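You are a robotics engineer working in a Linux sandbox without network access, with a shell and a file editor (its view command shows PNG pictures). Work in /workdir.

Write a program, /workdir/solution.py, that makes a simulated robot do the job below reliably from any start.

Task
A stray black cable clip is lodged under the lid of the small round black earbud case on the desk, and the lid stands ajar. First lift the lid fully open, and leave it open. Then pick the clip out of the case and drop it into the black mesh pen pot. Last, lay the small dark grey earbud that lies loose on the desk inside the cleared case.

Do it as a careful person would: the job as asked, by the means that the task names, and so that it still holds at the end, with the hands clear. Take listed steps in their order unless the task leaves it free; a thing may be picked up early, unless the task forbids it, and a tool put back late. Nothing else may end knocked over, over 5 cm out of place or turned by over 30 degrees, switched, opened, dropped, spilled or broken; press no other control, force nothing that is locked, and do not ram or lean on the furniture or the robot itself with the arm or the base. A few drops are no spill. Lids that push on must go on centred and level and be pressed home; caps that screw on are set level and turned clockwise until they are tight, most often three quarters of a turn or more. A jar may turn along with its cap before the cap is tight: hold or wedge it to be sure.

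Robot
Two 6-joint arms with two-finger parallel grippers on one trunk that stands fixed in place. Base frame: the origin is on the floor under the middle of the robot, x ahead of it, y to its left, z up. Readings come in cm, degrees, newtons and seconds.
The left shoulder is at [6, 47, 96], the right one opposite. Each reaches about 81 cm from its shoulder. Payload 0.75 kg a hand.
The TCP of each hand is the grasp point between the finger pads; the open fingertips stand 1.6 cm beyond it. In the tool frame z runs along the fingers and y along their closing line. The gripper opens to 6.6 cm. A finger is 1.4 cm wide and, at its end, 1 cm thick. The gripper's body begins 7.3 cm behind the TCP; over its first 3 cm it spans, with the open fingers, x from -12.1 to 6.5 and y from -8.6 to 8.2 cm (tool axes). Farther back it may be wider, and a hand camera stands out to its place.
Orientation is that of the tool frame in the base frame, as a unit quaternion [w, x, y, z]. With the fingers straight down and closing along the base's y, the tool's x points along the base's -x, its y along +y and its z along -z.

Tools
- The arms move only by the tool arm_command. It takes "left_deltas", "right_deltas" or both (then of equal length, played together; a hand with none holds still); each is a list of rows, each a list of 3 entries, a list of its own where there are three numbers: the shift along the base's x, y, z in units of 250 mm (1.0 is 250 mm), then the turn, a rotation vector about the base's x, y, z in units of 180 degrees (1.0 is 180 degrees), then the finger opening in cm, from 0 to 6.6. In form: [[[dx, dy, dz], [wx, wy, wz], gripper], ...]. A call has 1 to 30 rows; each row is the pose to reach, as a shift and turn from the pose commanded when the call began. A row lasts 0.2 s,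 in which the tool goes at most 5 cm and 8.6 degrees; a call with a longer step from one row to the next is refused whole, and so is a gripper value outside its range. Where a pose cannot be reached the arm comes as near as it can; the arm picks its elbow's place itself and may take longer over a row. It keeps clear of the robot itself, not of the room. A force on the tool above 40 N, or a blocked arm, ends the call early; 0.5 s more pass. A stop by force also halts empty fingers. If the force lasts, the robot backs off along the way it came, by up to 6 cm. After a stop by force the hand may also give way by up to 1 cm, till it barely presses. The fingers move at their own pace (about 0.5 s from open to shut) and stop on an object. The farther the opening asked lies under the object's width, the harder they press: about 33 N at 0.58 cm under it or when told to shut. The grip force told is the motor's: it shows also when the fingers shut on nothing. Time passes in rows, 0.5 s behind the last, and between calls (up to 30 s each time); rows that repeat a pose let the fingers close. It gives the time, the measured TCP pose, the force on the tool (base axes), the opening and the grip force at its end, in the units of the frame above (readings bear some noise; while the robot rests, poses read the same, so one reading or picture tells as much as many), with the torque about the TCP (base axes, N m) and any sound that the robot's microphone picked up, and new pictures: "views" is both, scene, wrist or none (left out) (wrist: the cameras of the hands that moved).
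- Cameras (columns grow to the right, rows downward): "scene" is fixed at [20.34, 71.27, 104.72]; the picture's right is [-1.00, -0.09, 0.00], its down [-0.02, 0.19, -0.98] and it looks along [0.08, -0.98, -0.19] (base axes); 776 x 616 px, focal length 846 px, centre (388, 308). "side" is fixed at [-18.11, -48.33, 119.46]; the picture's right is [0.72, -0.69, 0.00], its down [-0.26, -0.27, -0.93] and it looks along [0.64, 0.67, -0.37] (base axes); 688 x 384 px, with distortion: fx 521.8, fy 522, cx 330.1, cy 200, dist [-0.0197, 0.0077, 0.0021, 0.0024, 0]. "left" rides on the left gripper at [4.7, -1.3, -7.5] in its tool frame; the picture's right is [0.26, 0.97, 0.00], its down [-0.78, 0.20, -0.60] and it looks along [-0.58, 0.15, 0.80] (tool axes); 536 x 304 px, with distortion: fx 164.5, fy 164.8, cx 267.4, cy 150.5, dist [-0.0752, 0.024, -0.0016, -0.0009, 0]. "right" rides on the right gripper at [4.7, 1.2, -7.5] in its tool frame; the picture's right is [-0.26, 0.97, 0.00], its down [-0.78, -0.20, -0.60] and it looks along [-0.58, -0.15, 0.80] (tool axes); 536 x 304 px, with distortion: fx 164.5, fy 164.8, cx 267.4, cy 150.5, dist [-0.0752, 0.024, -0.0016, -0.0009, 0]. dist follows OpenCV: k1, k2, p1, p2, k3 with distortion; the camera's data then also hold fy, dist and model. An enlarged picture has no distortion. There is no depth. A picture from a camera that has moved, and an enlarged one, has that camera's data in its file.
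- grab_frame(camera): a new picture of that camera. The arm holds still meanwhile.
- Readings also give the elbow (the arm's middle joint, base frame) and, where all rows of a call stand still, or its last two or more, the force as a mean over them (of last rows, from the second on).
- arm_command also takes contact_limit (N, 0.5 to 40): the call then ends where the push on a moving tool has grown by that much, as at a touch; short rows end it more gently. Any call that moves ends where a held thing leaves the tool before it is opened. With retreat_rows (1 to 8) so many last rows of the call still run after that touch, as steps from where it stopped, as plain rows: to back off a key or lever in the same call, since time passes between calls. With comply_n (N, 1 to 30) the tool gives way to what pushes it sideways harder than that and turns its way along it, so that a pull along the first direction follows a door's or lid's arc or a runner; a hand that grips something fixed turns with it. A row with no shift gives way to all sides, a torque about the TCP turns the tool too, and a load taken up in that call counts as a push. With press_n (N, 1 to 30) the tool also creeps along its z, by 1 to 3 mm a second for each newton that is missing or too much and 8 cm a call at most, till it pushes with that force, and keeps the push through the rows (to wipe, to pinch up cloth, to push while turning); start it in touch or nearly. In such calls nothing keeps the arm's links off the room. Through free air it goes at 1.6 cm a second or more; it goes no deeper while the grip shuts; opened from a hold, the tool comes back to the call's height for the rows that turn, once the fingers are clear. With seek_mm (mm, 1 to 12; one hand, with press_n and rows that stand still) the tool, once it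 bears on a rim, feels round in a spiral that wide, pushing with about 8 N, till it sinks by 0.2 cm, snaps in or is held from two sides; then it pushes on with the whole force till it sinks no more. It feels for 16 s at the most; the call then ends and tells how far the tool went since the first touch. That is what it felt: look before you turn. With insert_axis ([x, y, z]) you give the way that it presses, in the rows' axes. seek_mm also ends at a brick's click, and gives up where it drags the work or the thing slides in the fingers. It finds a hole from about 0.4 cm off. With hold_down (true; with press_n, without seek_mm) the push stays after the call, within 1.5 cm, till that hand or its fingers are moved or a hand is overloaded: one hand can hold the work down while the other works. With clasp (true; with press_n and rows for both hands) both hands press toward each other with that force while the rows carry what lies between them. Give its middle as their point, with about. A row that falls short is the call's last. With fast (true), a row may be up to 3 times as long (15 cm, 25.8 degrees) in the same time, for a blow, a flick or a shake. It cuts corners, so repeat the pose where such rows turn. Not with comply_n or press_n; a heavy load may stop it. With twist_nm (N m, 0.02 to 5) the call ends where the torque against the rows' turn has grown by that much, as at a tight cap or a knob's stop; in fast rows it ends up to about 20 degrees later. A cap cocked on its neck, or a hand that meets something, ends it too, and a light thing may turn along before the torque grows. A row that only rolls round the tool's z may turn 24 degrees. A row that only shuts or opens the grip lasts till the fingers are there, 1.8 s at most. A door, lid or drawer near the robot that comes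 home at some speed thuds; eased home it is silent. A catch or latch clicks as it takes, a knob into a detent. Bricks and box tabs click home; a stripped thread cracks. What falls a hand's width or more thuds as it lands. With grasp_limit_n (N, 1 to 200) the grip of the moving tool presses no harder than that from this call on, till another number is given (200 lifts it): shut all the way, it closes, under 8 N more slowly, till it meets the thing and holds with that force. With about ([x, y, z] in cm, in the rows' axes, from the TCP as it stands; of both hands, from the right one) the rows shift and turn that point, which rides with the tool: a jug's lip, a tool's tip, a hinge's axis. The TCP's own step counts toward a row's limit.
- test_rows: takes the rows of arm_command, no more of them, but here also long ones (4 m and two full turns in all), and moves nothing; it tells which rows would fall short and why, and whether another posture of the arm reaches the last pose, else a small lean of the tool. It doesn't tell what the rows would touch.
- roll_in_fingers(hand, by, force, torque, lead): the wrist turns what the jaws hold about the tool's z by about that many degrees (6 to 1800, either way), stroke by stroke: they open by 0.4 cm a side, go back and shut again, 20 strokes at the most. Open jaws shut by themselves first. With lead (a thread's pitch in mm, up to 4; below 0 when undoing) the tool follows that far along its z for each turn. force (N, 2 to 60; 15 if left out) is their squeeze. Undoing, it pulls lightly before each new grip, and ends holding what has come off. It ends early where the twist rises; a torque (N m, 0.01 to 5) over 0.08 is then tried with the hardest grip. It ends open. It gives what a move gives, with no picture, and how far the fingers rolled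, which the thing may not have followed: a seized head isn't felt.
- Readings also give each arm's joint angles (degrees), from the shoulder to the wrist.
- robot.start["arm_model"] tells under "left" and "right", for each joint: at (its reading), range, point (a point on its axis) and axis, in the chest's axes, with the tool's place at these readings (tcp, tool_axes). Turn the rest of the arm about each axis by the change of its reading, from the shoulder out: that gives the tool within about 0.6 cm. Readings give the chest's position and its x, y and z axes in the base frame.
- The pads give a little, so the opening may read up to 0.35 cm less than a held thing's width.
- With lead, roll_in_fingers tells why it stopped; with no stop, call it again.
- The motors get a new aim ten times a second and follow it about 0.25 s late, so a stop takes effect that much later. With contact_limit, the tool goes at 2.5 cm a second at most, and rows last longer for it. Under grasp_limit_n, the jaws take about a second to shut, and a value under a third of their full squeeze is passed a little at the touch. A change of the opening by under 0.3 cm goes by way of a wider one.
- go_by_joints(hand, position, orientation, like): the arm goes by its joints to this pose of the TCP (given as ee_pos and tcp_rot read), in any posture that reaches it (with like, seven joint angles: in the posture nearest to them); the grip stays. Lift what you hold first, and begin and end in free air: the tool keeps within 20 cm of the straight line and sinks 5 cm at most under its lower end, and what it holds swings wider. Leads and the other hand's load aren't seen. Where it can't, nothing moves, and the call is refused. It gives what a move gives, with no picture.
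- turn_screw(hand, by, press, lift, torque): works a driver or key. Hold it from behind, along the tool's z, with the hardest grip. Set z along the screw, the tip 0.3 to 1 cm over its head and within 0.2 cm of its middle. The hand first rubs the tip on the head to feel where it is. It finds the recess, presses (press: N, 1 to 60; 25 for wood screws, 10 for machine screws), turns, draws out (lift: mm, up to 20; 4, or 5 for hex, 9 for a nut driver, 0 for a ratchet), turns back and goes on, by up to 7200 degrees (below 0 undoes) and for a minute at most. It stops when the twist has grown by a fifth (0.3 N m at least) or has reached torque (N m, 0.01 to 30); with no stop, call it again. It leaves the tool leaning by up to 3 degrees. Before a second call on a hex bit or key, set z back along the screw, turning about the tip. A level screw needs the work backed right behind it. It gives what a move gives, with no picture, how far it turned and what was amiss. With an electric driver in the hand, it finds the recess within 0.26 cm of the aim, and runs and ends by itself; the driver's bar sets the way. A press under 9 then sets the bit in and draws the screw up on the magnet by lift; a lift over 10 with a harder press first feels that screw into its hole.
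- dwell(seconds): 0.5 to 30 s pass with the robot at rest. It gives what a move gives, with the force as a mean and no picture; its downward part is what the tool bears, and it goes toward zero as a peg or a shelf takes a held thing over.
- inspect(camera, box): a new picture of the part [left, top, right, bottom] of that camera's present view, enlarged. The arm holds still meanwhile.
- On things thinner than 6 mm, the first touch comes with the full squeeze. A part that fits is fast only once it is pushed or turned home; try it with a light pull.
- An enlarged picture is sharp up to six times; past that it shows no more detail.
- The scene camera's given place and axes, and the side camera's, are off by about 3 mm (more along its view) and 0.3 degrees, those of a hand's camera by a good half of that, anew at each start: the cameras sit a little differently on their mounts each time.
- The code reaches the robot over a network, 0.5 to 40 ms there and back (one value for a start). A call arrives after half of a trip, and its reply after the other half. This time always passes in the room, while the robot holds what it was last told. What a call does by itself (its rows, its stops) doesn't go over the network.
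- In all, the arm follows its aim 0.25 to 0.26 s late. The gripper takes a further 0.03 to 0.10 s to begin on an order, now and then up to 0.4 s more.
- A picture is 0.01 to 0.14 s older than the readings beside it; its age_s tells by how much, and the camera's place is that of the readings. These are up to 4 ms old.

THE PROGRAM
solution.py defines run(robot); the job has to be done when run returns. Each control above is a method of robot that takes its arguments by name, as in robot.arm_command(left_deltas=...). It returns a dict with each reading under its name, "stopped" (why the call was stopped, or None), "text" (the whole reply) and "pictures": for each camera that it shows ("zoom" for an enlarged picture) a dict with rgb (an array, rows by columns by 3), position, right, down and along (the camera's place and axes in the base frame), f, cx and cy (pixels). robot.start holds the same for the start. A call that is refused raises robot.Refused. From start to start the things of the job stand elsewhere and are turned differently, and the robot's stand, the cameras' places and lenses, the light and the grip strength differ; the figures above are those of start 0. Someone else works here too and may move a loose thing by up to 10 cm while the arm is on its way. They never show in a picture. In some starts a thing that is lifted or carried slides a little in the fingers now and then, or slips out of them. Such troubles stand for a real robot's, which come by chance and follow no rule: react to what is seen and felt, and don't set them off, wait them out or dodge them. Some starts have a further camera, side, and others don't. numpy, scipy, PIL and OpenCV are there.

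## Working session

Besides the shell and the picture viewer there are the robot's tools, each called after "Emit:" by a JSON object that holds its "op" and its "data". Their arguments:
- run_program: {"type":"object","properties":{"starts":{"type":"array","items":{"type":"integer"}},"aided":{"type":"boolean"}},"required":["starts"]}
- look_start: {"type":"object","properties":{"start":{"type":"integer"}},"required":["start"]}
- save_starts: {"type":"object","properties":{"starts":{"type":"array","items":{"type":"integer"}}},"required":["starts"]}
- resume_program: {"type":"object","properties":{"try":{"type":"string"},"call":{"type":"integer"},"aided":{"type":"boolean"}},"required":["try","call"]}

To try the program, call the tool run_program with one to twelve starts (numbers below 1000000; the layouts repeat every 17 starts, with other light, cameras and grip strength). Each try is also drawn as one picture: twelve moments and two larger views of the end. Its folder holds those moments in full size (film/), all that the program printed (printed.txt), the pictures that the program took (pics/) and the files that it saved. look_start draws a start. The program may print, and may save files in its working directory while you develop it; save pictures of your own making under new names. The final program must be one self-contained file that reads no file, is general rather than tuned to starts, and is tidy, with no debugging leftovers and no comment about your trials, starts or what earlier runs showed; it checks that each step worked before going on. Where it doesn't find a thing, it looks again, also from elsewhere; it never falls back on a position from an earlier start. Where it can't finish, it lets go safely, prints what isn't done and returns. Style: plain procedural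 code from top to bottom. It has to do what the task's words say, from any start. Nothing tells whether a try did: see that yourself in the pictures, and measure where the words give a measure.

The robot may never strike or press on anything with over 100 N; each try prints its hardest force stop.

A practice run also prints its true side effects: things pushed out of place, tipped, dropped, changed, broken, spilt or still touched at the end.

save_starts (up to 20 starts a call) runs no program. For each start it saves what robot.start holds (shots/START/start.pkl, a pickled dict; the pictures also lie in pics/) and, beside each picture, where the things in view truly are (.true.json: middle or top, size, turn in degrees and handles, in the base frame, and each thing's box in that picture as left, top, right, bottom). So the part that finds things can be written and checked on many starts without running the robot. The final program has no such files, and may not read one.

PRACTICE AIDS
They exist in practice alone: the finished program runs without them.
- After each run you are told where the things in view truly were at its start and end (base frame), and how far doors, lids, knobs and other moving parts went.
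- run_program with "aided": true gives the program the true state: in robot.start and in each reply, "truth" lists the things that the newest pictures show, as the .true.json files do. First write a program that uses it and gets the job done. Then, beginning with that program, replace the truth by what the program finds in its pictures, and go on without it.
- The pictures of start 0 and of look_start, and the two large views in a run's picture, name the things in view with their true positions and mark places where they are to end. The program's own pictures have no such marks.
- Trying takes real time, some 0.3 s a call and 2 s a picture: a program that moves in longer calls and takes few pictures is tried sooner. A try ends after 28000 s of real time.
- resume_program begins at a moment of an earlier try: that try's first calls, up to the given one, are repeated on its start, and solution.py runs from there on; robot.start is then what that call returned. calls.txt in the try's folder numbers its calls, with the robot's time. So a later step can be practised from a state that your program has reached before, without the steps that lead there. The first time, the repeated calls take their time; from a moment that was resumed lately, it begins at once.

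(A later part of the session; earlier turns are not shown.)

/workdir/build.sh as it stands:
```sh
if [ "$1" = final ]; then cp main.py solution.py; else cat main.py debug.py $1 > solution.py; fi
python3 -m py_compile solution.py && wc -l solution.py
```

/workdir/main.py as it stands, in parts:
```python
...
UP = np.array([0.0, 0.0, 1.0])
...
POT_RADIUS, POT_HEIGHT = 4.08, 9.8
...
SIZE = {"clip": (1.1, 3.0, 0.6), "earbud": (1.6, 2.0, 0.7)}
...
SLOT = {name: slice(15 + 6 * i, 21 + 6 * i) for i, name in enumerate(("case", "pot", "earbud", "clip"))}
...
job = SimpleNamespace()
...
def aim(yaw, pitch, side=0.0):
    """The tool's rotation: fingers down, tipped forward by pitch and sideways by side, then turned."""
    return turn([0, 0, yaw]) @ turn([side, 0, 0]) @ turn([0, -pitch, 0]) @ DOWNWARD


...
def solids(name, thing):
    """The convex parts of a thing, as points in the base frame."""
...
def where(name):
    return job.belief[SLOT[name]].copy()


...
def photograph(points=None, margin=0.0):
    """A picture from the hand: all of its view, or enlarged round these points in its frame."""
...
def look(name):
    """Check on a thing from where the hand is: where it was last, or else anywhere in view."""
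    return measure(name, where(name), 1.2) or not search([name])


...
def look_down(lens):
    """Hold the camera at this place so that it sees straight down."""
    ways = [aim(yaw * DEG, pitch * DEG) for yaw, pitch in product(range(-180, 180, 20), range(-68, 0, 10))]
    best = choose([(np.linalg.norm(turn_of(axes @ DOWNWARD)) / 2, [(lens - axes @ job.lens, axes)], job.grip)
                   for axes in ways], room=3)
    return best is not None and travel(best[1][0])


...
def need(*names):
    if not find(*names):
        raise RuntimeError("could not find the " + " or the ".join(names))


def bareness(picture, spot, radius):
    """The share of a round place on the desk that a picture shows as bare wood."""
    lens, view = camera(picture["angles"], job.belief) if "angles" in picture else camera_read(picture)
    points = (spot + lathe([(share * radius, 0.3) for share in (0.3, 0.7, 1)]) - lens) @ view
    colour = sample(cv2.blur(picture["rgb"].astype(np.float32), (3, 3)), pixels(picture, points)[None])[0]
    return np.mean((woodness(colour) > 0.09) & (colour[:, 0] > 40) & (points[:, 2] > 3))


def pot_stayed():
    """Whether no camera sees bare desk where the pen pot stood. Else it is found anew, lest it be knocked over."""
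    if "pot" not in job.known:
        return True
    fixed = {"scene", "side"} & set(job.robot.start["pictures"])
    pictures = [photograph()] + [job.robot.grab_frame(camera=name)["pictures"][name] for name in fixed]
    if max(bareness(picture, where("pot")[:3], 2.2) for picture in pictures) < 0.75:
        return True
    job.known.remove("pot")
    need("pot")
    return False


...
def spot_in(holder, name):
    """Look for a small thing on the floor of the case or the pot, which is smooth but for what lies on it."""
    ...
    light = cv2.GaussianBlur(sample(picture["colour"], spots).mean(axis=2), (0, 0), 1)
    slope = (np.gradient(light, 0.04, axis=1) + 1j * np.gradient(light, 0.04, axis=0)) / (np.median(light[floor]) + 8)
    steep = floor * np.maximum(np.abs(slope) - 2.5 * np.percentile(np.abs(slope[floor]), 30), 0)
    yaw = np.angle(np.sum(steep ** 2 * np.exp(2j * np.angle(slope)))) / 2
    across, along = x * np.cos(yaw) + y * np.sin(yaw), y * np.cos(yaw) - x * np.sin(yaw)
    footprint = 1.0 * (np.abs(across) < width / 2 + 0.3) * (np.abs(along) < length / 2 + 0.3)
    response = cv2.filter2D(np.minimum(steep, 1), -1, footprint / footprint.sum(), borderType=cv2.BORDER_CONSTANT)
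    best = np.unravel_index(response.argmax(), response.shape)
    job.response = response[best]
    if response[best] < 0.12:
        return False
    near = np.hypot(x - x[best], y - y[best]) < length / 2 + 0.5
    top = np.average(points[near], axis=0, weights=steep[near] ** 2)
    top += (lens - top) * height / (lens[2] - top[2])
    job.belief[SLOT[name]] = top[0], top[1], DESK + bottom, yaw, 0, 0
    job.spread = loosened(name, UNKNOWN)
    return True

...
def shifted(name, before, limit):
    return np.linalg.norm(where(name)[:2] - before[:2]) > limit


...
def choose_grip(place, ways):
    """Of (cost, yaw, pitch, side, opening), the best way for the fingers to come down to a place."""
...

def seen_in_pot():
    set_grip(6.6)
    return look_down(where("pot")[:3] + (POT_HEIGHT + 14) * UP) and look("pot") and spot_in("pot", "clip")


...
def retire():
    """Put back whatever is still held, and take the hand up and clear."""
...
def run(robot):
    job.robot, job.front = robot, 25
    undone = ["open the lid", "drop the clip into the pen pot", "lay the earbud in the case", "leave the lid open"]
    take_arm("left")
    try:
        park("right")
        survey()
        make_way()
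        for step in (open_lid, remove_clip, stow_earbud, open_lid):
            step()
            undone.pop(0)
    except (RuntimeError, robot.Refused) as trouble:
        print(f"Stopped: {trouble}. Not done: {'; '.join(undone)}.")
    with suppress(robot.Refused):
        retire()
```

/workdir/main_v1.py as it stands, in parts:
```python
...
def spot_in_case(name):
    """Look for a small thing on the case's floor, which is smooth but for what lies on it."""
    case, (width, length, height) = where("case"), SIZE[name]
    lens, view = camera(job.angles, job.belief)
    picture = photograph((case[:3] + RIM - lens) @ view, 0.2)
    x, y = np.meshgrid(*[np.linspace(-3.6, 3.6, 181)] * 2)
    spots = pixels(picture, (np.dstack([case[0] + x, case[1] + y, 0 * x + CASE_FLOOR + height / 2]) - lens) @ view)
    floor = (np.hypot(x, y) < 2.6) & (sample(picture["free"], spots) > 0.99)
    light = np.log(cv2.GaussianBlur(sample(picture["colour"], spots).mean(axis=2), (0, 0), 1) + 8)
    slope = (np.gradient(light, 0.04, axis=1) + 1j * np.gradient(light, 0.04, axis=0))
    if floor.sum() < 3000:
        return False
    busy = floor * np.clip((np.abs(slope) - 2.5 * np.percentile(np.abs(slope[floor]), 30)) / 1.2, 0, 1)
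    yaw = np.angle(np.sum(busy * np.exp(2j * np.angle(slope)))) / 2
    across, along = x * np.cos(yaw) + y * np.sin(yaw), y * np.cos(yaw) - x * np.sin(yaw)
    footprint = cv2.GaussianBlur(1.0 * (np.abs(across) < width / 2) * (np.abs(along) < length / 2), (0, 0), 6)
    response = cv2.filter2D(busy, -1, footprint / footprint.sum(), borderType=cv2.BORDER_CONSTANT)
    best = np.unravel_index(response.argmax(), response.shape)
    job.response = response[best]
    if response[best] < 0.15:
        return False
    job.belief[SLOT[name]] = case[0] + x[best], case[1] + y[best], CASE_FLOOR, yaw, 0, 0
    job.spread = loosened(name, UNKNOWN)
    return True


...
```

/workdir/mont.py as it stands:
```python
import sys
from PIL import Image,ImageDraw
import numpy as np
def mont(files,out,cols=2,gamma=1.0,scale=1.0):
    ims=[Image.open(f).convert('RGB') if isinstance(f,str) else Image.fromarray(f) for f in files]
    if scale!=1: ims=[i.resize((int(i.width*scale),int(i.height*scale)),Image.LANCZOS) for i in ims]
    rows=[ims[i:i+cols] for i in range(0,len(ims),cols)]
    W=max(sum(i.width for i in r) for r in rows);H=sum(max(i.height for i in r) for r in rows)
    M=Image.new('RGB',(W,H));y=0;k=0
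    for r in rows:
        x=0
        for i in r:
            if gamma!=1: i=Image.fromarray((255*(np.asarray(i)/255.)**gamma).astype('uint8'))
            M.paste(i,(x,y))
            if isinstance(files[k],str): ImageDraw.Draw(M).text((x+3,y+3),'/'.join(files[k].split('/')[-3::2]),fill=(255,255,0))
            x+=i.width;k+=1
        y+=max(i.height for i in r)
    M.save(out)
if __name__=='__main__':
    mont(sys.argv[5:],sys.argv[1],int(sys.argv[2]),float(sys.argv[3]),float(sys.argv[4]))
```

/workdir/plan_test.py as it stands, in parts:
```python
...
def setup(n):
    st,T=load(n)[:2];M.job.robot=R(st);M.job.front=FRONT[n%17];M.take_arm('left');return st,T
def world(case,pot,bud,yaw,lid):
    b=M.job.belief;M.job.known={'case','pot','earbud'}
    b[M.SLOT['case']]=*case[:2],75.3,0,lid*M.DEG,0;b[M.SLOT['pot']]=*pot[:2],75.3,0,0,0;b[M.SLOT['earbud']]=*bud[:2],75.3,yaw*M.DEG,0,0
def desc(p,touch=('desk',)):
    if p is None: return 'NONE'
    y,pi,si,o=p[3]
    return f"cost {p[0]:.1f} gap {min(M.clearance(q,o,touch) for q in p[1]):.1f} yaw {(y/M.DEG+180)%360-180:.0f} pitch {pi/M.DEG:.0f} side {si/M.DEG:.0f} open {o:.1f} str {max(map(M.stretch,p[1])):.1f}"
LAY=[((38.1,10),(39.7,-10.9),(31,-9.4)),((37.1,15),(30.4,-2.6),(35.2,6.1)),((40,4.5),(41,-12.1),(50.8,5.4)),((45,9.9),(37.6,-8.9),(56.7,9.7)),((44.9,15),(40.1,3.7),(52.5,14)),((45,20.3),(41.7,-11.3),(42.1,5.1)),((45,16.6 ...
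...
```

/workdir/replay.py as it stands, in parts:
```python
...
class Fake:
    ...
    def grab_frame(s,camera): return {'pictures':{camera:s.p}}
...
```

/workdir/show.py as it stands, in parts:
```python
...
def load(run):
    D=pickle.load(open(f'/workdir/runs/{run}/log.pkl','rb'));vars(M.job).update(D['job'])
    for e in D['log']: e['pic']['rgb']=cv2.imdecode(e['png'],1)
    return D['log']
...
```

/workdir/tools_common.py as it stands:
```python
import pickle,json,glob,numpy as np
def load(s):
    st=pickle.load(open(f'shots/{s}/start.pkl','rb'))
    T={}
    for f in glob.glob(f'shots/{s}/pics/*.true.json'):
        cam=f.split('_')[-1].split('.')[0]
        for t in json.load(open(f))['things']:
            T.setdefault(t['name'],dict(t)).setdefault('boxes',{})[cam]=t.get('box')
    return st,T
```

```bash
cd /workdir; ls runs/017_start18 runs/015_start101; for f in runs/01[1-47]_*/log.txt; do echo "$(dirname $f | cut -c6-) $(grep -A1 '== push_lid' $f | grep choose | sed 's/.*(0, //' | awk -F, '{printf "yaw%.0f ", $1*57.3}') $(grep 'TRUTH moved earbud case \[' $f | sed 's/TRUTH moved earbud case//; s/tilt.*//; s/^\[ *\([0-9]*\) *[0-9.]*\]/n\1/; s/, 75.9//g; s/\[[^]]*\] ->//' | tr -s ' ' | tr '\n' ' ')"; done
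```

```text
runs/015_start101:
calls.txt
film
film.png
log.pkl
log.txt
pics
printed.txt
solution.py

runs/017_start18:
calls.txt
film
film.png
log.pkl
log.txt
pics
printed.txt
solution.py
011_start5 yaw0  n33 [45.3, 20.2] yaw -90.0 -90.0  n34 [45.5, 20.2, 76.1] yaw -90.0 -91.0  n55 [44.8, 20.2] yaw -91.0 -91.0  n93 [44.5, 20.3] yaw -91.0 -91.0  
012_start0 yaw10  n30 [38.5, 9.8] yaw -90.0 -91.0  n31 [38.7, 9.8, 76.1] yaw -91.0 -91.0  
012_start1 yaw20  n32 [37.4, 14.7] yaw -90.0 -89.0  n33 [37.9, 14.4, 76.1] yaw -89.0 -85.0  n53 [37.4, 14.4] yaw -87.0 -88.0  
012_start10 yaw-10  n37 [40.3, 28.1] yaw -90.0 -92.0  n38 [40.5, 28.2, 76.1] yaw -92.0 -92.0  n96 [40.8, 28.3, 76.1] yaw -93.0 -93.0  
012_start3 yaw0  n36 [45.4, 9.8] yaw -90.0 -90.0  n58 [46.0, 9.9] yaw -90.0 -91.0  
013_start14 yaw0  n63 [40.4, 26.0] yaw -90.0 -90.0  n64 [40.7, 26.0, 76.1] yaw -90.0 -91.0  n121 [41.0, 25.8] yaw -92.0 -92.0  n122 [41.0, 26.2] yaw -92.0 -92.0  
013_start4 yaw-10  n66 [45.2, 15.1, 76.0] yaw -90.0 -91.0  n67 [45.5, 15.2, 76.2] yaw -91.0 -92.0  n68 [45.5, 15.2] yaw -92.0 -92.0  n89 [46.1, 15.3] yaw -92.0 -92.0  
013_start7 yaw-10  n57 [45.2, 17.3, 76.1] yaw -90.0 -90.0  n58 [45.7, 17.4, 76.1] yaw -90.0 -95.0  n123 [46.1, 17.1] yaw -94.0 -94.0  
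014_start11 yaw0  n37 [45.3, 15.7] yaw -90.0 -91.0  n38 [45.6, 15.6, 76.1] yaw -91.0 -90.0  n59 [46.2, 15.6] yaw -91.0 -91.0  
014_start12 yaw0  n32 [45.5, 17.7, 76.0] yaw -90.0 -90.0  
014_start13 yaw0  n36 [40.5, 16.5] yaw -90.0 -90.0  n37 [40.7, 16.5, 76.1] yaw -90.0 -90.0  n58 [41.1, 16.4] yaw -89.0 -90.0  
014_start15 yaw0  n39 [40.4, 20.3] yaw -90.0 -91.0  n40 [40.5, 20.3, 76.2] yaw -91.0 -91.0  n41 [40.6, 20.3] yaw -91.0 -90.0  n60 [39.9, 20.3] yaw -90.0 -91.0  
014_start16 yaw10  n33 [40.5, 32.7] yaw -90.0 -90.0  n34 [40.8, 32.6, 76.1] yaw -90.0 -87.0  
014_start2 yaw0  n39 [40.3, 4.5] yaw -90.0 -91.0  n40 [40.6, 4.5, 76.2] yaw -91.0 -91.0  n41 [40.6, 4.6] yaw -91.0 -92.0  
014_start4 yaw-10  n66 [45.2, 15.2, 76.1] yaw -90.0 -91.0  n68 [45.5, 15.2] yaw -92.0 -91.0  
014_start6 yaw0  n67 [45.6, 16.5] yaw -90.0 -87.0  
014_start8 yaw0  n35 [45.4, 21.9, 76.0] yaw -90.0 -90.0  n36 [45.7, 22.0, 76.1] yaw -90.0 -90.0  n58 [46.4, 21.9] yaw -90.0 -91.0  
014_start9 yaw0  n34 [40.4, 22.7] yaw -90.0 -90.0  n36 [40.7, 22.8] yaw -90.0 -91.0  n56 [40.1, 22.8] yaw -91.0 -93.0  
017_start17 yaw10  n61 [38.5, 9.8] yaw -90.0 -90.0  n62 [38.9, 9.6, 76.2] yaw -90.0 -88.0  n63 [39.0, 9.7] yaw -88.0 -90.0  n92 [39.4, 9.5] yaw -90.0 -91.0  n94 [39.9, 9.7, 76.0] yaw -91.0 -94.0  
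017_start18 yaw20  n64 [37.4, 14.8] yaw -90.0 -90.0  n65 [38.2, 14.3, 76.0] yaw -90.0 -86.0  n146 [38.1, 14.7] yaw -87.0 -95.0  n213 [37.9, 14.6] yaw -105.0 -105.0  
017_start21 yaw-10  n122 [45.5, 15.2, 76.0] yaw -90.0 -91.0  n154 [46.5, 15.1] yaw -93.0 -93.0  
017_start24 yaw-40  n98 [45.2, 17.0] yaw -90.0 -92.0  n99 [45.8, 17.4] yaw -92.0 -96.0  n100 [46.3, 17.9, 76.0] yaw -96.0 -102.0  n131 [45.7, 18.0] yaw -102.0 -102.0  
017_start25 yaw0  n69 [45.4, 21.9, 76.0] yaw -90.0 -89.0  n70 [45.8, 21.9, 76.1] yaw -89.0 -89.0  
017_start28 yaw0  n65 [45.4, 15.9] yaw -90.0 -91.0  n66 [46.0, 15.9, 76.0] yaw -91.0 -93.0  
017_start31 yaw0  n99 [40.7, 25.8] yaw -90.0 -90.0  n130 [40.5, 25.9] yaw -91.0 -91.0  n131 [40.2, 26.1] yaw -91.0 -91.0  
017_start33 yaw10  n65 [40.5, 32.6] yaw -90.0 -89.0  n66 [40.7, 32.5, 76.1] yaw -89.0 -87.0  n67 [40.9, 32.5] yaw -87.0 -90.0  n95 [41.5, 32.5] yaw -90.0 -90.0  
```

```bash
cd /workdir; cat brief.py; python3 brief.py 01 | grep -o "## [^ ]*\|<[0-9]* \(left earbud\|pen pot\|earbud case\) [^>]*>[^>]*>" | grep -B1 "^<" ; python3 - <<'E'
import json,glob
f=glob.glob('/workdir/shots/0/pics/*left*.true.json')[0]
d=json.load(open(f))
for t in (d if isinstance(d,list) else d.get('things',d)):
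    if 'case' in t['name'] or 'clip' in t['name'] or 'earbud' in t['name'] or 'pot' in t['name']: print(t)
E
grep -h "measure earbud OK" runs/015_start10[1-8]/log.txt | awk '{print FILENAME, $0}' | grep -v "misfit [0-9]/[0-9] \|misfit [0-9]/[0-9][0-9] " | cut -c1-130
```

```text
"""python3 brief.py RUNPREFIX : one paragraph per run, only what is unusual"""
import sys,glob,re
for d in sorted(glob.glob(f'runs/{sys.argv[1]}*')):
    out=[];held=False;last='';qs={'case':[],'pot':[],'earbud':[],'clip':[]};fmax=0
    for l in open(d+'/log.txt'):
        l=re.sub(r' off \[.*','',l.rstrip()).replace('np.float64','');l=re.sub(r'(\.\d\d)\d+',r'\1',l);n=l[1:4].strip();t=l[13:].strip()
        if t.startswith('grip 0 ->'):
            held=float(t.split()[3])>.3
            if 'lid' not in last: out.append('g'+t.split()[3])
        elif t.startswith('grip'): held=False
        elif 'TRUTH' in t:
            a,b=[eval(x) for x in re.findall(r'\[[-\d., ]+\]',t)[:2]]
            if sum((p-q)**2 for p,q in zip(a[:2],b[:2]))**.5>2.5 and not (held and ('clip' in t or 'left earbud' in t) and b[2]>76.9): out.append(f'<{n} {t[12:]}>')
        elif t.startswith('=='):
            last=t
            if not any(k in t for k in ('search','check_case','survey','open_lid','remove_clip','stow','barred','make_way','find pot case')): out.append(f'|{n} '+t[3:].replace('earbud','bud'))
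        elif any(k in t for k in ('STOPPED','REFUSED','Error','travel False','move False','TEXT','INJECT','desk front','pot_stayed','Traceback')): out.append(f'<<{n} {t[:110]}>>')
        elif t.startswith('choose'): out.append('c'+(t.split()[2] if 'None' not in t else 'None'))
        elif t.startswith('spot'): out.append('s'+t.split()[4]+('' if 'True' in t else '!'))
        elif t.startswith('measure') and ' OK ' in t: qs[t.split()[1]].append(float(t.split()[6]))
        elif t.startswith('measure') and ' no ' in t and 'search' not in last: out.append(f'<{n} no {t.split()[1]} q{t.split()[6]}>')
        elif t.startswith(('travel True','move True')):
            m=[float(x) for x in re.search(r'miss \[([^\]]*)\]',t).group(1).split()];F=eval(re.search(r'F (\[[^\]]*\])',t).group(1));fmax=max(fmax,sum(f*f for f in F)**.5)
            if max(map(abs,m))>1.0: out.append(f'<{n} miss {m}>')
        elif t.startswith('real'): out.append(f'[{l[5:11].strip()}s, {t}]')
    print('##',d[5:],' '.join(out),'minq',{k:min(v) for k,v in qs.items() if v},f'F{fmax:.0f}')
## 012_start0
<71 left earbud [31.0, -9.4, 75.6] -> [37.3, -4.4, 75.6] yaw -5.0 -1.0 tilt 0>
--
## 013_start7
<30 pen pot [45.9, 7.6, 80.2] -> [49.9, -1.0, 80.2] yaw 3.0 5.0 tilt 0>
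--
## 014_start2
<91 left earbud [50.8, 5.4, 75.6] -> [53.1, 13.3, 75.6] yaw 160.0 160.0 tilt 0>
--
## 014_start8
<80 left earbud [50.4, 2.9, 75.6] -> [50.2, 12.5, 75.6] yaw -64.0 -48.0 tilt 0>
--
## 017_start21
<99 left earbud [51.8, 14.2, 75.6] -> [48.2, 21.6, 75.6] yaw -103.0 -103.0 tilt 0>
## 017_start24
<77 pen pot [45.9, 7.6, 80.2] -> [40.2, 8.9, 80.2] yaw 3.0 2.0 tilt 0>
--
## 017_start28
<138 left earbud [34.8, 3.9, 78.6] -> [41.9, 11.7, 75.6] yaw 174.0 121.0 tilt 0>
{'name': 'earbud case lid', 'centre': [38.8, 10.0, 78.8], 'handles': [[35.5, 10.0, 79.8]], 'moves': 'turns', 'axis': [0.0, 1.0, 0.0], 'pivot': [41.5, 10.0, 76.6], 'now': 24.8, 'shut_open': [0.0, 100.0], 'box': [215, 77, 245, 103]}
{'name': 'cable clip', 'centre': [38.1, 10.0, 76.4], 'size': [3.0, 1.1, 0.6], 'yaw': -90.0, 'tilt': 0, 'foot_top_z': [76.1, 76.7]}
{'name': 'pen pot', 'centre': [39.7, -10.9, 80.2], 'size': [8.0, 8.0, 9.8], 'yaw': -82.0, 'tilt': 0, 'foot_top_z': [75.3, 85.1], 'box': [92, 54, 165, 106]}
{'name': 'left earbud', 'centre': [31.0, -9.4, 75.6], 'size': [1.6, 2.0, 0.7], 'yaw': -5.0, 'tilt': 0, 'foot_top_z': [75.3, 76.0], 'box': [138, 26, 151, 38]}
{'name': 'earbud case well', 'top': [38.1, 10.0, 76.1], 'size': [4.8, 3.6], 'yaw': -100.0}
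{'name': 'earbud case', 'centre': [38.1, 10.0, 75.9], 'size': [7.0, 7.0, 1.2], 'yaw': -90.0, 'tilt': 0, 'foot_top_z': [75.3, 76.5], 'box': [218, 71, 246, 92]}
- [  7    4.3] measure earbud OK score 0.63 q 1.00 misfit 2/12714 [41.41 18.36 75.3  80.41  0.    0.  ]  off [ 0.26  0.4   0.11 -3
- [ 16   13.7] measure earbud OK score 0.61 q 1.00 misfit 3/327725 [32.44 -8.55 75.3  -4.03  0.    0.01]  off [ 0.08 -0.24 -0.21 -
- [142  159.9] measure earbud OK score 0.65 q 1.00 misfit 1/24296 [ 38.11  -3.55  75.3  163.93   0.    -0.  ]  off [-0.27 -0.62 -0
- [  7    5.8] measure earbud OK score 0.64 q 1.00 misfit 0/10237 [35.7   5.57 75.3  97.92  0.    0.  ]  off [-0.18  0.21 -0.03  1
- [ 17   14.1] measure earbud OK score 0.65 q 1.00 misfit 1/17788 [ 50.37   3.93  75.3  154.19   0.    -0.  ]  off [ 0.03  0.05  0
- [ 16   14.5] measure earbud OK score 0.65 q 1.00 misfit 2/66560 [56.9   8.97 75.3  86.44  0.    0.01]  off [-0.04  0.13 -0.    0
- [108  146.1] measure earbud OK score 0.64 q 1.00 misfit 2/38244 [ 47.47   1.93  75.3  209.42   0.    -0.  ]  off [-0.06 -0.42  0
- [ 16   16.8] measure earbud OK score 0.65 q 1.00 misfit 0/483595 [53.17 14.06 75.3  75.55  0.    0.  ]  off [ 0.12  0.13  0.03 -
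- [ 88   99.3] measure earbud OK score 0.37 q 1.00 misfit 2/111629 [48.34  9.26 75.3  90.91  0.   -0.01]  off [-0.03  0.18  0.39 -
- [127  155.0] measure earbud OK score 0.65 q 1.00 misfit 1/1452 [ 48.26  22.82  75.3  164.78   0.    -0.  ]  off [-0.24  0.15  0.
- [  7    5.9] measure earbud OK score 0.64 q 1.00 misfit 1/2356 [ 42.41   5.95  75.3  132.     0.    -0.  ]  off [ 0.24 -0.02 -0.
- [ 22   27.0] measure earbud OK score 0.60 q 1.00 misfit 2/9557 [ 42.51   5.6   75.3  310.96   0.    -0.01]  off [ 0.1  -0.06  0.
- [ 13   16.1] measure earbud OK score 0.65 q 1.00 misfit 0/13082 [ 56.63  13.99  75.3  103.86   0.     0.  ]  off [-0.35  0.28  0
- [123  148.8] measure earbud OK score 0.65 q 1.00 misfit 1/36934 [ 48.     8.27  75.3  271.3    0.     0.  ]  off [-0.71 -0.18 -0
```

```bash
cd /workdir; cat plan_test.py
```

```text
import sys;sys.path.insert(0,'.')
import numpy as np,time,main as M
from tools_common import load
np.set_printoptions(precision=2,suppress=True,linewidth=200)
class R:
    def __init__(s,st): s.start=st
    def dwell(s,seconds): return s.start
def setup(n):
    st,T=load(n)[:2];M.job.robot=R(st);M.job.front=FRONT[n%17];M.take_arm('left');return st,T
def world(case,pot,bud,yaw,lid):
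    b=M.job.belief;M.job.known={'case','pot','earbud'}
    b[M.SLOT['case']]=*case[:2],75.3,0,lid*M.DEG,0;b[M.SLOT['pot']]=*pot[:2],75.3,0,0,0;b[M.SLOT['earbud']]=*bud[:2],75.3,yaw*M.DEG,0,0
def desc(p,touch=('desk',)):
    if p is None: return 'NONE'
    y,pi,si,o=p[3]
    return f"cost {p[0]:.1f} gap {min(M.clearance(q,o,touch) for q in p[1]):.1f} yaw {(y/M.DEG+180)%360-180:.0f} pitch {pi/M.DEG:.0f} side {si/M.DEG:.0f} open {o:.1f} str {max(map(M.stretch,p[1])):.1f}"
LAY=[((38.1,10),(39.7,-10.9),(31,-9.4)),((37.1,15),(30.4,-2.6),(35.2,6.1)),((40,4.5),(41,-12.1),(50.8,5.4)),((45,9.9),(37.6,-8.9),(56.7,9.7)),((44.9,15),(40.1,3.7),(52.5,14)),((45,20.3),(41.7,-11.3),(42.1,5.1)),((45,16.6),(37.6,-10.2),(56.6,13.5)),((45,17.2),(45.9,7.6),(55.2,9.9)),((45,22.1),(38.8,-0.4),(50.4,2.9)),((40,22.9),(39.7,-7.2),(50.2,6.2)),((40,28),(36.1,17.9),(28.4,17)),((45,15.8),(50.6,-3.9),(35,3.7)),((45,18),(39.6,-0.2),(47.2,9.9)),((40,16.6),(45.9,-2.4),(33.6,15.3)),((40,26),(35,8),(46.9,25.9)),((40,20.4),(41.4,-5.1),(50.2,3.6)),((40,33),(32.2,1.8),(40.6,18.5))]
FRONT=[30,25,25,30,25,30,30,30,30,25,25,30,30,25,25,25,25]
```

```bash
cd /workdir; cat > /tmp/x.py <<'E'
import glob,pickle,numpy as np,re,sys
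sys.path.insert(0,'.')
import main as M
np.set_printoptions(precision=2,suppress=True)
for d in sorted(glob.glob('runs/01[2-57]_*')):
    try: D=pickle.load(open(d+'/log.pkl','rb'))
    except Exception: continue
    b=D['job']['belief'];e=D['log'][-1];T=e['truth']
    if b[M.SLOT['earbud']][2]<75.8: continue
    tr=np.subtract(T['left earbud']['centre'],T['earbud case']['centre'])[:2] if T else None
    L=[l for l in open(d+'/log.txt') if "choose ('" in l]
    w=[re.sub(r'np.float64|[\[\]()]','',l.split("',")[1]).split(',') for l in L[-2:]]
    print(d[5:],'seen',(b[M.SLOT['earbud']]-b[M.SLOT['case']])[:2],'true',tr,T['left earbud']['yaw'] if T else '', 'pick/lay',[np.degrees([float(x) for x in k[1:3]]).round().tolist() for k in w if len(k)>3])
E
python3 < /tmp/x.py; awk '/^\[(1[3-6][0-9]) /' runs/017_start25/log.txt | cut -c1-170
```

```text
012_start0 seen [-0.1  -0.29] true [ 0.1 -0.2] 90.0 pick/lay [[269.0, 24.0], [0.0, 24.0]]
012_start1 seen [-0.3  -0.14] true [-0.1 -0.1] -121.0 pick/lay [[367.0, -16.0], [150.0, -16.0]]
012_start10 seen [-0.27  0.19] true [-0.2  0.3] 178.0 pick/lay [[378.0, 8.0], [-90.0, 8.0]]
012_start3 seen [-0.49  0.06] true [-0.1  0.2] -61.0 pick/lay [[178.0, -16.0], [-150.0, -16.0]]
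013_start14 seen [ 0.04 -0.35] true [ 0.1 -0.3] 87.0 pick/lay [[271.0, 0.0], [0.0, 0.0]]
013_start7 seen [-0.66 -0.21] true [-0.4 -0.1] -137.0 pick/lay [[492.0, -16.0], [-135.0, -16.0]]
014_start11 seen [-0.17 -0.33] true [ 0.  -0.2] 91.0 pick/lay [[0.0, 0.0], [0.0, 0.0]]
014_start12 seen [ 0.08 -0.21] true [ 0.2 -0.1] 92.0 pick/lay [[397.0, 0.0], [0.0, 0.0]]
014_start13 seen [ 0.01 -0.34] true [ 0.1 -0.3] 60.0 pick/lay [[0.0, 8.0], [-30.0, 16.0]]
014_start15 seen [-0.36 -0.12] true [-0.2  0.1] 90.0 pick/lay [[270.0, 32.0], [0.0, 32.0]]
014_start16 seen [-0.01 -0.06] true [0.1 0.1] 89.0 pick/lay [[348.0, 0.0], [0.0, 0.0]]
014_start2 seen [-0.24 -0.06] true [-0.1 -0.1] -120.0 pick/lay [[429.0, -8.0], [150.0, -8.0]]
014_start4 seen [-0.32  0.  ] true [0.1 0.1] -61.0 pick/lay [[315.0, 0.0], [-150.0, -8.0]]
014_start6 seen [-0.45 -0.08] true [-0.2  0.1] 90.0 pick/lay [[375.0, 16.0], [0.0, 16.0]]
014_start8 seen [-0.24 -0.02] true [-0.2  0.1] -92.0 pick/lay [[404.0, 8.0], [0.0, 8.0]]
014_start9 seen [-0.19 -0.16] true [ 0.  -0.1] -180.0 pick/lay [[340.0, 16.0], [0.0, 16.0]]
015_start101 seen [-0.01 -0.25] true None  pick/lay [[0.0, 0.0], [0.0, 0.0]]
015_start102 seen [-0.5  -0.15] true None  pick/lay [[254.0, 32.0], [0.0, 32.0]]
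015_start103 seen [-0.14 -0.24] true None  pick/lay [[367.0, -16.0], [150.0, -16.0]]
015_start104 seen [-0.42  0.31] true None  pick/lay [[444.0, -32.0], [105.0, -32.0]]
015_start105 seen [-0.19  0.04] true None  pick/lay [[0.0, 24.0], [0.0, 24.0]]
015_start106 seen [-0.02 -0.14] true None  pick/lay [[-165.0, -8.0], [165.0, -8.0]]
015_start107 seen [-0.21 -0.32] true None  pick/lay [[400.0, 0.0], [0.0, 0.0]]
015_start108 seen [-0.39 -0.11] true None  pick/lay [[360.0, 16.0], [0.0, 16.0]]
017_start17 seen [-0.34 -0.18] true [ 0.  -0.1] -1.0 pick/lay [[354.0, 16.0], [0.0, 16.0]]
017_start18 seen [-0.03 -0.16] true [0.1 0. ] 120.0 pick/lay [[112.0, -16.0], [120.0, -16.0]]
017_start21 seen [-0.1  -0.31] true [ 0.2 -0.1] 29.0 pick/lay [[77.0, -8.0], [-150.0, -8.0]]
017_start24 seen [-0.4  -0.08] true [0.  0.2] 120.0 pick/lay [[339.0, 16.0], [-60.0, 24.0]]
017_start25 seen [-1.08 -0.12] true [-0.9  0. ] 7.0 pick/lay [[281.0, 40.0], [0.0, 40.0]]
017_start28 seen [-0.34 -0.22] true [ 0.  -0.1] 105.0 pick/lay [[392.0, 16.0], [15.0, 16.0]]
017_start31 seen [-0.08 -0.06] true [0.1 0. ] -90.0 pick/lay [[450.0, 0.0], [0.0, 0.0]]
017_start33 seen [ 0.51 -0.04] true [0.7 0.1] 91.0 pick/lay [[0.0, 0.0], [0.0, 8.0]]
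[133  169.9] travel True to [49.71  6.81 81.08] miss [-0.05 -0.08 -0.05] rot 0.1 F [-11.9, 8.5, 5.3] open 3.53 stretch 48.9 q [ 32.  41.  84.  53.  36. -83.]
[134  169.9] measure earbud OK score 0.64 q 1.00 misfit 2/3 [ 50.51   2.76  75.3  116.15   0.    -0.01] err [ 0.11 -0.14] yaw -64.0 off [-0.18 -0.21  0.29 -1.65  0.51 -1.
[135  172.4] move True to [50.15  4.6  78.39] miss [-0.01 -0.15  0.12] rot 0.2 F [-12.5, 10.1, 5.7] open 3.53 stretch 50.5
[136  172.4] measure earbud OK score 0.65 q 1.00 misfit 3/2 [ 50.51   2.77  75.3  116.26   0.    -0.01] err [ 0.11 -0.13] yaw -64.0 off [-0.21 -0.17  0.31 -1.58  0.57 -0.
[137  174.8] move True to [50.36  3.53 77.09] miss [-0.06  0.01  0.05] rot 0.3 F [-12.4, 9.9, 6.3] open 3.53 stretch 51.2
[138  176.3] move True to [50.48  2.96 76.4 ] miss [ 0.12  0.03 -0.03] rot 0.5 F [-14.3, 10.9, 5.9] open 3.53 stretch 51.9
[139  177.5] move True to [50.55  2.62 75.98] miss [-0.08  0.05 -0.09] rot 0.2 F [-10.9, 8.1, 6.9] open 3.53 stretch 51.9
[140  178.6] move True to [50.59  2.4  75.71] miss [ 0.14 -0.05  0.02] rot 0.4 F [-14.4, 10.5, 6.0] open 3.53 stretch 52.3
[141  180.3] grip 0 -> 2.02 13.2
[142  182.6]    TRUTH moved left earbud [50.5, 3.0, 75.7] -> [49.9, 5.4, 77.8] yaw -69.0 -69.0 tilt 1
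[142  182.6] move True to [50.28  4.46 78.42] miss [-0.18  0.24 -0.52] rot 0.7 F [15.5, -10.7, -10.4] open 2.02 stretch 50.5
[142  182.6] -- pick -> True
[142  182.6] == lay
[142  182.6] choose ('cost 0.9 gap 0.80', (2.92, [0.0, 0.6981317007977318, 0, 2.92]))
[143  189.6]    TRUTH moved left earbud [49.9, 5.4, 77.8] -> [41.1, 19.2, 82.3] yaw -69.0 -36.0 tilt 18
[144  194.8]    TRUTH moved left earbud [41.1, 19.2, 82.3] -> [39.8, 21.6, 82.0] yaw -36.0 8.0 tilt 5
[147  194.8] travel True to [41.06 21.91 81.93] miss [0.   0.04 0.15] rot 0.1 F [-7.9, 7.4, 6.3] open 1.92 stretch 33.0 q [ 49.  18. 125. -74.  30. 116.]
[148  194.8] measure case OK score 0.49 q 0.78 misfit 3/21 [45.2  21.91 75.3   0.11 99.96 -0.01] err [-0.6   0.01] yaw 1.0 lid 100.0 off [ 0.23 -0.74  0.64 -1.56  0.46 -0
[149  197.7]    TRUTH moved left earbud [39.8, 21.6, 82.0] -> [42.8, 21.8, 79.0] yaw 8.0 8.0 tilt 5
[149  197.7] move True to [43.33 21.91 79.25] miss [-0.04 -0.12  0.1 ] rot 0.5 F [-7.6, 8.0, 5.3] open 1.92 stretch 34.3
[150  197.7] measure case OK score 0.60 q 0.85 misfit 3/51 [ 45.14  21.91  75.3    0.81 110.61   0.  ] err [-0.66  0.01] yaw 1.0 lid 100.0 off [ 0.22 -0.59  0.56 -1.63  0
[151  200.3]    TRUTH moved left earbud [42.8, 21.8, 79.0] -> [44.0, 22.0, 77.7] yaw 8.0 8.0 tilt 5
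[151  200.3] move True to [44.37 21.91 77.94] miss [ 0.08  0.08 -0.05] rot 0.2 F [-8.2, 5.0, 7.3] open 1.92 stretch 35.2
[152  201.7]    TRUTH moved left earbud [44.0, 22.0, 77.7] -> [44.5, 21.8, 77.1] yaw 8.0 8.0 tilt 5
[152  201.7] move True to [44.95 21.91 77.25] miss [-0.01 -0.05  0.07] rot 0.2 F [-7.6, 5.2, 7.1] open 1.92 stretch 35.5
[153  202.8]    TRUTH moved left earbud [44.5, 21.8, 77.1] -> [44.8, 22.0, 76.6] yaw 8.0 8.0 tilt 5
[153  202.8] move True to [45.3  21.91 76.83] miss [-0.02  0.1   0.02] rot 0.2 F [-8.3, 5.8, 6.6] open 1.92 stretch 35.7
[154  203.9] move True to [45.53 21.91 76.56] miss [-0.04 -0.06  0.09] rot 0.2 F [-8.9, 5.4, 7.7] open 1.92 stretch 36.0
[155  205.6] grip 2.92 -> 2.92 0.1
[156  208.0] move True to [43.19 21.9  79.28] miss [ 0.08  0.01 -0.38] rot 0.3 F [9.5, -6.9, -10.6] open 2.92 stretch 34.4
[156  208.0] -- lay -> None
[156  208.0] == locate earbud
[157  209.3] grip 6.6 -> 6.6 0.1
[157  209.3] == check_case
[161  215.1] travel True to [43.47 22.36 86.15] miss [ 0.02 -0.05  0.12] rot 0.3 F [3.1, -2.9, -8.9] open 6.6 stretch 42.9 q [ 33.  20. 100.  -2.  51.  21.]
[162  215.1] measure case OK score 1.11 q 0.98 misfit 3/52 [45.32 21.69 75.3   1.01 99.51 -0.  ] err [-0.58 -0.21] yaw 1.0 lid 100.0 off [ 0.18 -0.74  0.51 -1.78  0.37 -0
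[162  215.1] -- check_case -> None
[163  215.1] spot case earbud True 0.59 [44.24 21.57 76.1 ] 18 err [-0.76 -0.33] yaw 7.0
[163  215.1] -- locate -> True
[163  215.1] -- stow_earbud -> None
[163  215.1] == open_lid
[163  215.1] -- open_lid -> None
[164  217.9] move True to [42.99 22.49 93.3 ] miss [0.02 0.05 0.11] rot 0.3 F [1.9, -1.0, -8.4] open 6.6 stretch 44.7
[164  217.9] real time 551 cpu 29
```

```bash
cd /workdir; cat > /tmp/x.py <<'E'
exec(open('plan_test.py').read())
from itertools import product
setup(5);rng=np.random.default_rng(0)
def plan(name,margins,touch=None):
    thing, ways = M.where(name), []
    points = M.solids(name, thing)[0]
    for by,mg in product(range(0, 360, 15),margins):
        yaw = thing[3] + by * M.DEG
        width = np.ptp(points @ M.aim(yaw, 0)[:, 1])
        cost = 2 * abs(np.sin(2 * by * M.DEG)) + 2 * (width - M.SIZE[name][0])+4*(1.25-mg)
        ways += [(cost + (pitch / 25) ** 2 + abs(side) / 5, yaw, pitch * M.DEG, side * M.DEG, width + mg)
                 for pitch, side in product(range(-48, 49, 8), (0, -7, 7))]
    return M.choose_grip(thing[:3], ways)
res=[]
for i in range(40):
    L=LAY[i%17];world(*L,0,100)
    while 1:
        p=rng.uniform(-2.6,2.6,2);yaw=rng.uniform(0,np.pi)
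        t=np.r_[np.add(L[0],p),M.CASE_FLOOR,yaw,0,0]
        if np.hypot(*(M.solids('clip',t)[0][:,:2]-L[0]).T).max()<3.15: break
    M.job.belief[M.SLOT['clip']]=t
    t0=time.time();a=plan('clip',(1.25,));b=plan('clip',(1.25,0.7)) 
    res.append((a is not None,b is not None))
    if a is None: print(p,np.hypot(*p).round(2),round(yaw/M.DEG),desc(b,('desk','case')),round(time.time()-t0,1))
print(np.mean(res,0))
E
python3 < /tmp/x.py
```

```text
[1. 1.]
```

```bash
cd /workdir; grep -h " spot " runs/01[2-57]_*/log.txt | awk '{for(i=1;i<=NF;i++) if($i=="spot") print $(i+1),$(i+2),$(i+3),$(i+4)}' | sort -k1,1 -k2,2 -k4,4n | awk '{k=$1" "$2; a[k]=a[k]" "$4} END{for(k in a) print k, a[k]}' | cut -c1-330; python3 show.py 017_start18,017_start28,017_start17 "(kind=='spot' and belief[23]<75.5 and (n>100 and n<135 or n in (104,171))) or (name=='clip' and kind=='measure' and ok)"
```

```text
clip True  [45.06 [38.94 [39.99 [38.92 [45.02 [40. [38.33 [38.35 [38.42 [39.97 [38.88 [45.09
clip False  [38.33 [38.94 [39.99 [45.06
pot clip  0.08 0.25 0.37 0.37 0.37 0.39 0.39 0.43 0.44 0.47 0.47 0.57 0.58 0.58 0.58 0.58 0.58 0.59 0.60 0.60 0.60 0.61 0.62 0.62 0.62 0.63 0.63 0.64 0.64 0.65 0.66 0.66
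earbud True  [38.66 [44.77 [37.83 [39.76
earbud False  [31.66
case clip  0.03 0.55 0.58 0.58 0.58 0.59 0.59 0.60 0.61 0.61 0.61 0.61 0.62 0.62 0.62 0.62 0.62 0.62 0.62 0.63 0.63 0.63 0.63 0.63 0.63 0.63 0.63 0.64 0.64 0.64 0.64 0.65 0.65 0.65 0.65 0.65 0.65 0.66 0.66 0.66 0.66 0.66 0.66 0.66 0.66 0.66 0.67 0.67 0.67 0.67 0.67 0.67 0.67 0.67 0.67 0.67 0.68 0.68 0.68 0.68 0.68 0.68 0.69 0.69
case earbud  0.03 0.03 0.03 0.04 0.04 0.04 0.57 0.57 0.58 0.58 0.58 0.58 0.58 0.58 0.59 0.59 0.59 0.59 0.59 0.59 0.59 0.60 0.60 0.60 0.60 0.60 0.60 0.61 0.61 0.62 0.62 0.62 0.62 0.64
10
```

View /tmp/a.png

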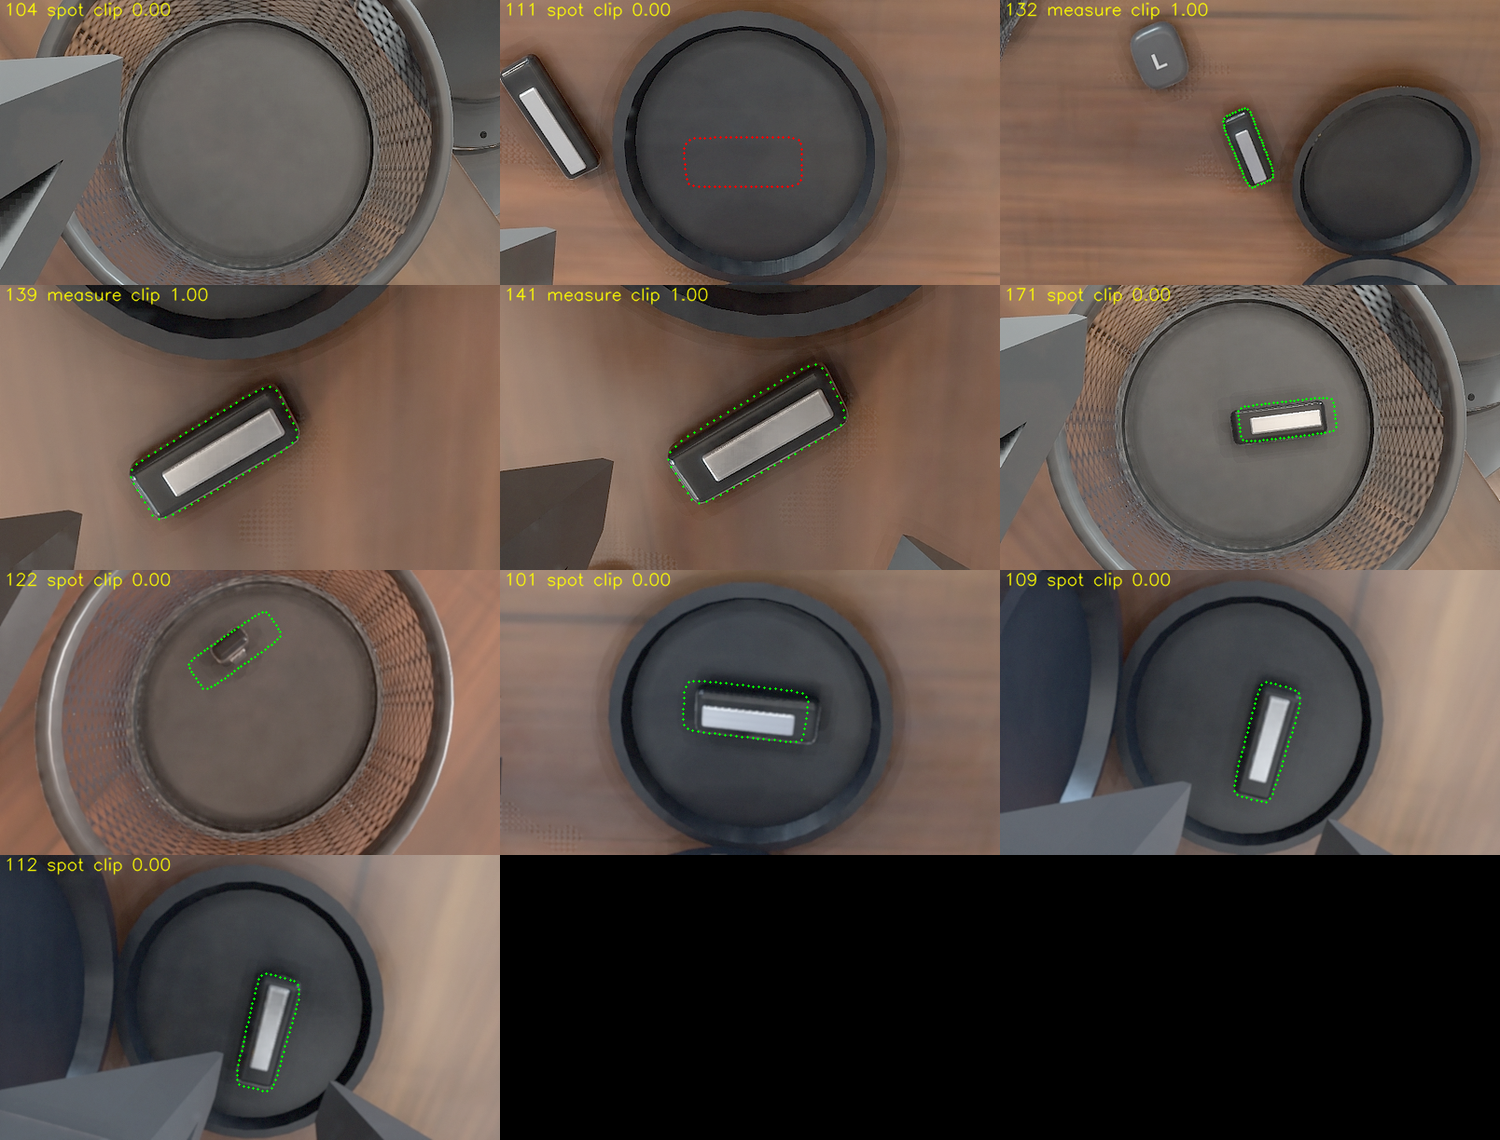

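```bash
cd /workdir; grep -c "pot_stayed" runs/01[5-7]_*/log.txt | tr '\n' ' '; grep -h "pot_stayed" runs/01[5-7]_*/log.txt | sed 's/.*pot_stayed//' | sort | uniq -c | sort -k3 | tail -30; ls runs/017_start28/pics | head -20; ls runs/017_start28/pics | wc -l; cat runs/017_start28/pics/$(ls runs/017_start28/pics | grep scene | grep json | head -2 | tail -1) | head -c 600; cat tools_common.py; ls shots
```

```text
runs/015_start101/log.txt:0 runs/015_start102/log.txt:2 runs/015_start103/log.txt:0 runs/015_start104/log.txt:2 runs/015_start105/log.txt:1 runs/015_start106/log.txt:12 runs/015_start107/log.txt:0 runs/015_start108/log.txt:2 runs/015_start109/log.txt:0 runs/015_start110/log.txt:0 runs/016_start20/log.txt:0 runs/016_start26/log.txt:0 runs/017_start17/log.txt:0 runs/017_start18/log.txt:0 runs/017_start21/log.txt:0 runs/017_start24/log.txt:1 runs/017_start25/log.txt:0 runs/017_start28/log.txt:0 runs/017_start31/log.txt:0 runs/017_start33/log.txt:0       1  True [0.0, 0.0, 0.23]
      4  True [0.0, 0.0, 0.24]
      1  True [0.0, 0.0, 0.27]
      1  True [0.0, 0.0, 0.32]
      1  True [0.0, 0.0, 0.45]
      1  True [0.0, 0.0, 0.4]
      1  True [0.0, 0.19, 0.3]
      1  True [0.01, 0.0, 0.23]
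      1  True [0.05, 0.0, 0.21]
      1  True [0.06, 0.0, 0.46]
      1  True [0.17, 0.19, 0.3]
      1  True [0.29, 0.05, 0.0]
      1  True [0.3, 0.0, 0.0]
      1  True [0.56, 0.0, 0.19]
      1  False [0.76, 0.7, 0.27]
      2  False []
000_left.json
000_left.png
000_right.json
000_right.png
000_scene.json
000_scene.png
000_side.json
000_side.png
005_left.json
005_left.png
006_zoom.json
006_zoom.png
007_zoom.json
007_zoom.png
008_zoom.json
008_zoom.png
009_zoom.json
009_zoom.png
010_zoom.json
010_zoom.png
218
{"position": [11.24, 82.42, 107.33], "right": [-0.9696, -0.2448, 0.0], "down": [-0.0502, 0.1989, -0.9787], "along": [0.2395, -0.949, -0.2051], "f": 846.2, "cx": 388.0, "cy": 308.0, "age_s": 0.083}import pickle,json,glob,numpy as np
def load(s):
    st=pickle.load(open(f'shots/{s}/start.pkl','rb'))
    T={}
    for f in glob.glob(f'shots/{s}/pics/*.true.json'):
        cam=f.split('_')[-1].split('.')[0]
        for t in json.load(open(f))['things']:
            T.setdefault(t['name'],dict(t)).setdefault('boxes',{})[cam]=t.get('box')
    return st,T
0
1
10
11
12
13
14
15
16
2
3
4
5
6
7
8
9
```

```bash
cd /workdir; cat > /tmp/x.py <<'E'
exec(open('plan_test.py').read())
import glob,json,cv2
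seen=set();rng=np.random.default_rng(0);out={'scene':[],'side':[]}
for d in sorted(glob.glob('runs/*_start*')):
    n=int(d.split('start')[1])
    if n in seen: continue
    seen.add(n)
    for cam in out:
        try: p=json.load(open(f'{d}/pics/000_{cam}.json'))
        except Exception: continue
        p['rgb']=cv2.imread(f'{d}/pics/000_{cam}.png')[...,::-1]
        pot=np.r_[LAY[n%17][1],75.3]
        stay=max(M.bareness(p,pot+np.r_[rng.normal(0,.6,2),0],2.2) for _ in range(10))
        mv=[M.bareness(p,pot+7.5*np.array([np.cos(a),np.sin(a),0]),2.2) for a in np.arange(12)*np.pi/6]
        out[cam].append((n,stay,np.mean(np.array(mv)>.65),np.mean(np.array(mv)>.75)))
for c,v in out.items():
    v=np.array(v);print(c,len(v),'stay top',v[np.argsort(-v[:,1])[:6],:2].tolist(),'detect',v[:,2:].mean(0))
E
python3 < /tmp/x.py
```

```text
scene 37 stay top [[31.0, 0.09722222222222222], [28.0, 0.04861111111111111], [106.0, 0.041666666666666664], [0.0, 0.0], [5.0, 0.0], [1.0, 0.0]] detect [0.76 0.72]
side 37 stay top [[13.0, 0.06944444444444445], [0.0, 0.0], [14.0, 0.0], [12.0, 0.0], [5.0, 0.0], [1.0, 0.0]] detect [0.68 0.63]
```

```bash
cd /workdir; cp main.py main_v3.py; python3 - <<'E'
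s=open('main.py').read()
def rep(a,b):
    global s
    assert s.count(a)==1,(s.count(a),a)
    s=s.replace(a,b)
rep('''    job.response = response[best]
    if response[best] < 0.12:''','''    if response[best] < 0.15:''')
rep('''    fixed = {"scene", "side"} & set(job.robot.start["pictures"])
    pictures = [photograph()] + [job.robot.grab_frame(camera=name)["pictures"][name] for name in fixed]
    if max(bareness(picture, where("pot")[:3], 2.2) for picture in pictures) < 0.75:
        return True
    job.known.remove("pot")
    need("pot")
    return False
''','''    pot, fixed = where("pot"), [name for name in ("scene", "side") if name in job.robot.start["pictures"]]
    pictures = [photograph()] + [job.robot.grab_frame(camera=name)["pictures"][name] for name in fixed]
    bare = max(bareness(picture, pot[:3], 2.2) for picture in pictures)
    if bare < job.too_bare:
        return True
    job.known.remove("pot")
    need("pot")
    if not shifted("pot", pot, 1.5):
        job.too_bare = bare + 0.1
    return False
''')
rep('''    return look_down(where("pot")[:3] + (POT_HEIGHT + 14) * UP) and look("pot") and spot_in("pot", "clip")
''','''    return any(look_down(where("pot")[:3] + (POT_HEIGHT + height) * UP) and look("pot") and spot_in("pot", "clip")
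               for height in (14, 19))
''')
rep('''def seen_in_pot():
''','''def seen_in_pot():
    """Look down into the pen pot for the clip."""
''')
rep('''    job.robot, job.front = robot, 25
    undone = ["open the lid", "drop the clip into the pen pot", "lay the earbud in the case", "leave the lid open"]
''','''    job.robot, job.front, job.too_bare = robot, 25, 0.65
    undone = ["open the lid", "drop the clip into the pen pot", "lay the earbud in the case",
              "see that the lid is still open"]
''')
rep('''    except (RuntimeError, robot.Refused) as trouble:''','''    except (RuntimeError, ValueError, robot.Refused) as trouble:''')
rep('''    with suppress(robot.Refused):
        retire()''','''    with suppress(ValueError, robot.Refused):
        retire()''')
open('main.py','w').write(s)
import re
d=open('debug.py').read()
d=re.sub(r'_FAULTS = \{.*\}  #','_FAULTS = {}  #',d)
open('debug.py','w').write(d)
E
awk 'length>120{print FILENAME": "FNR": "length}' main.py; grep -n "_FAULTS =" debug.py; python3 -m pyflakes main.py 2>&1 | head
```

```text
main.py: 607: 121
main.py: 624: 122
main.py: 656: 123
10:_FAULTS = {}  # pot place -> (thing, nth moving call while held, share of the rows)
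python3.13: No module named pyflakes
```

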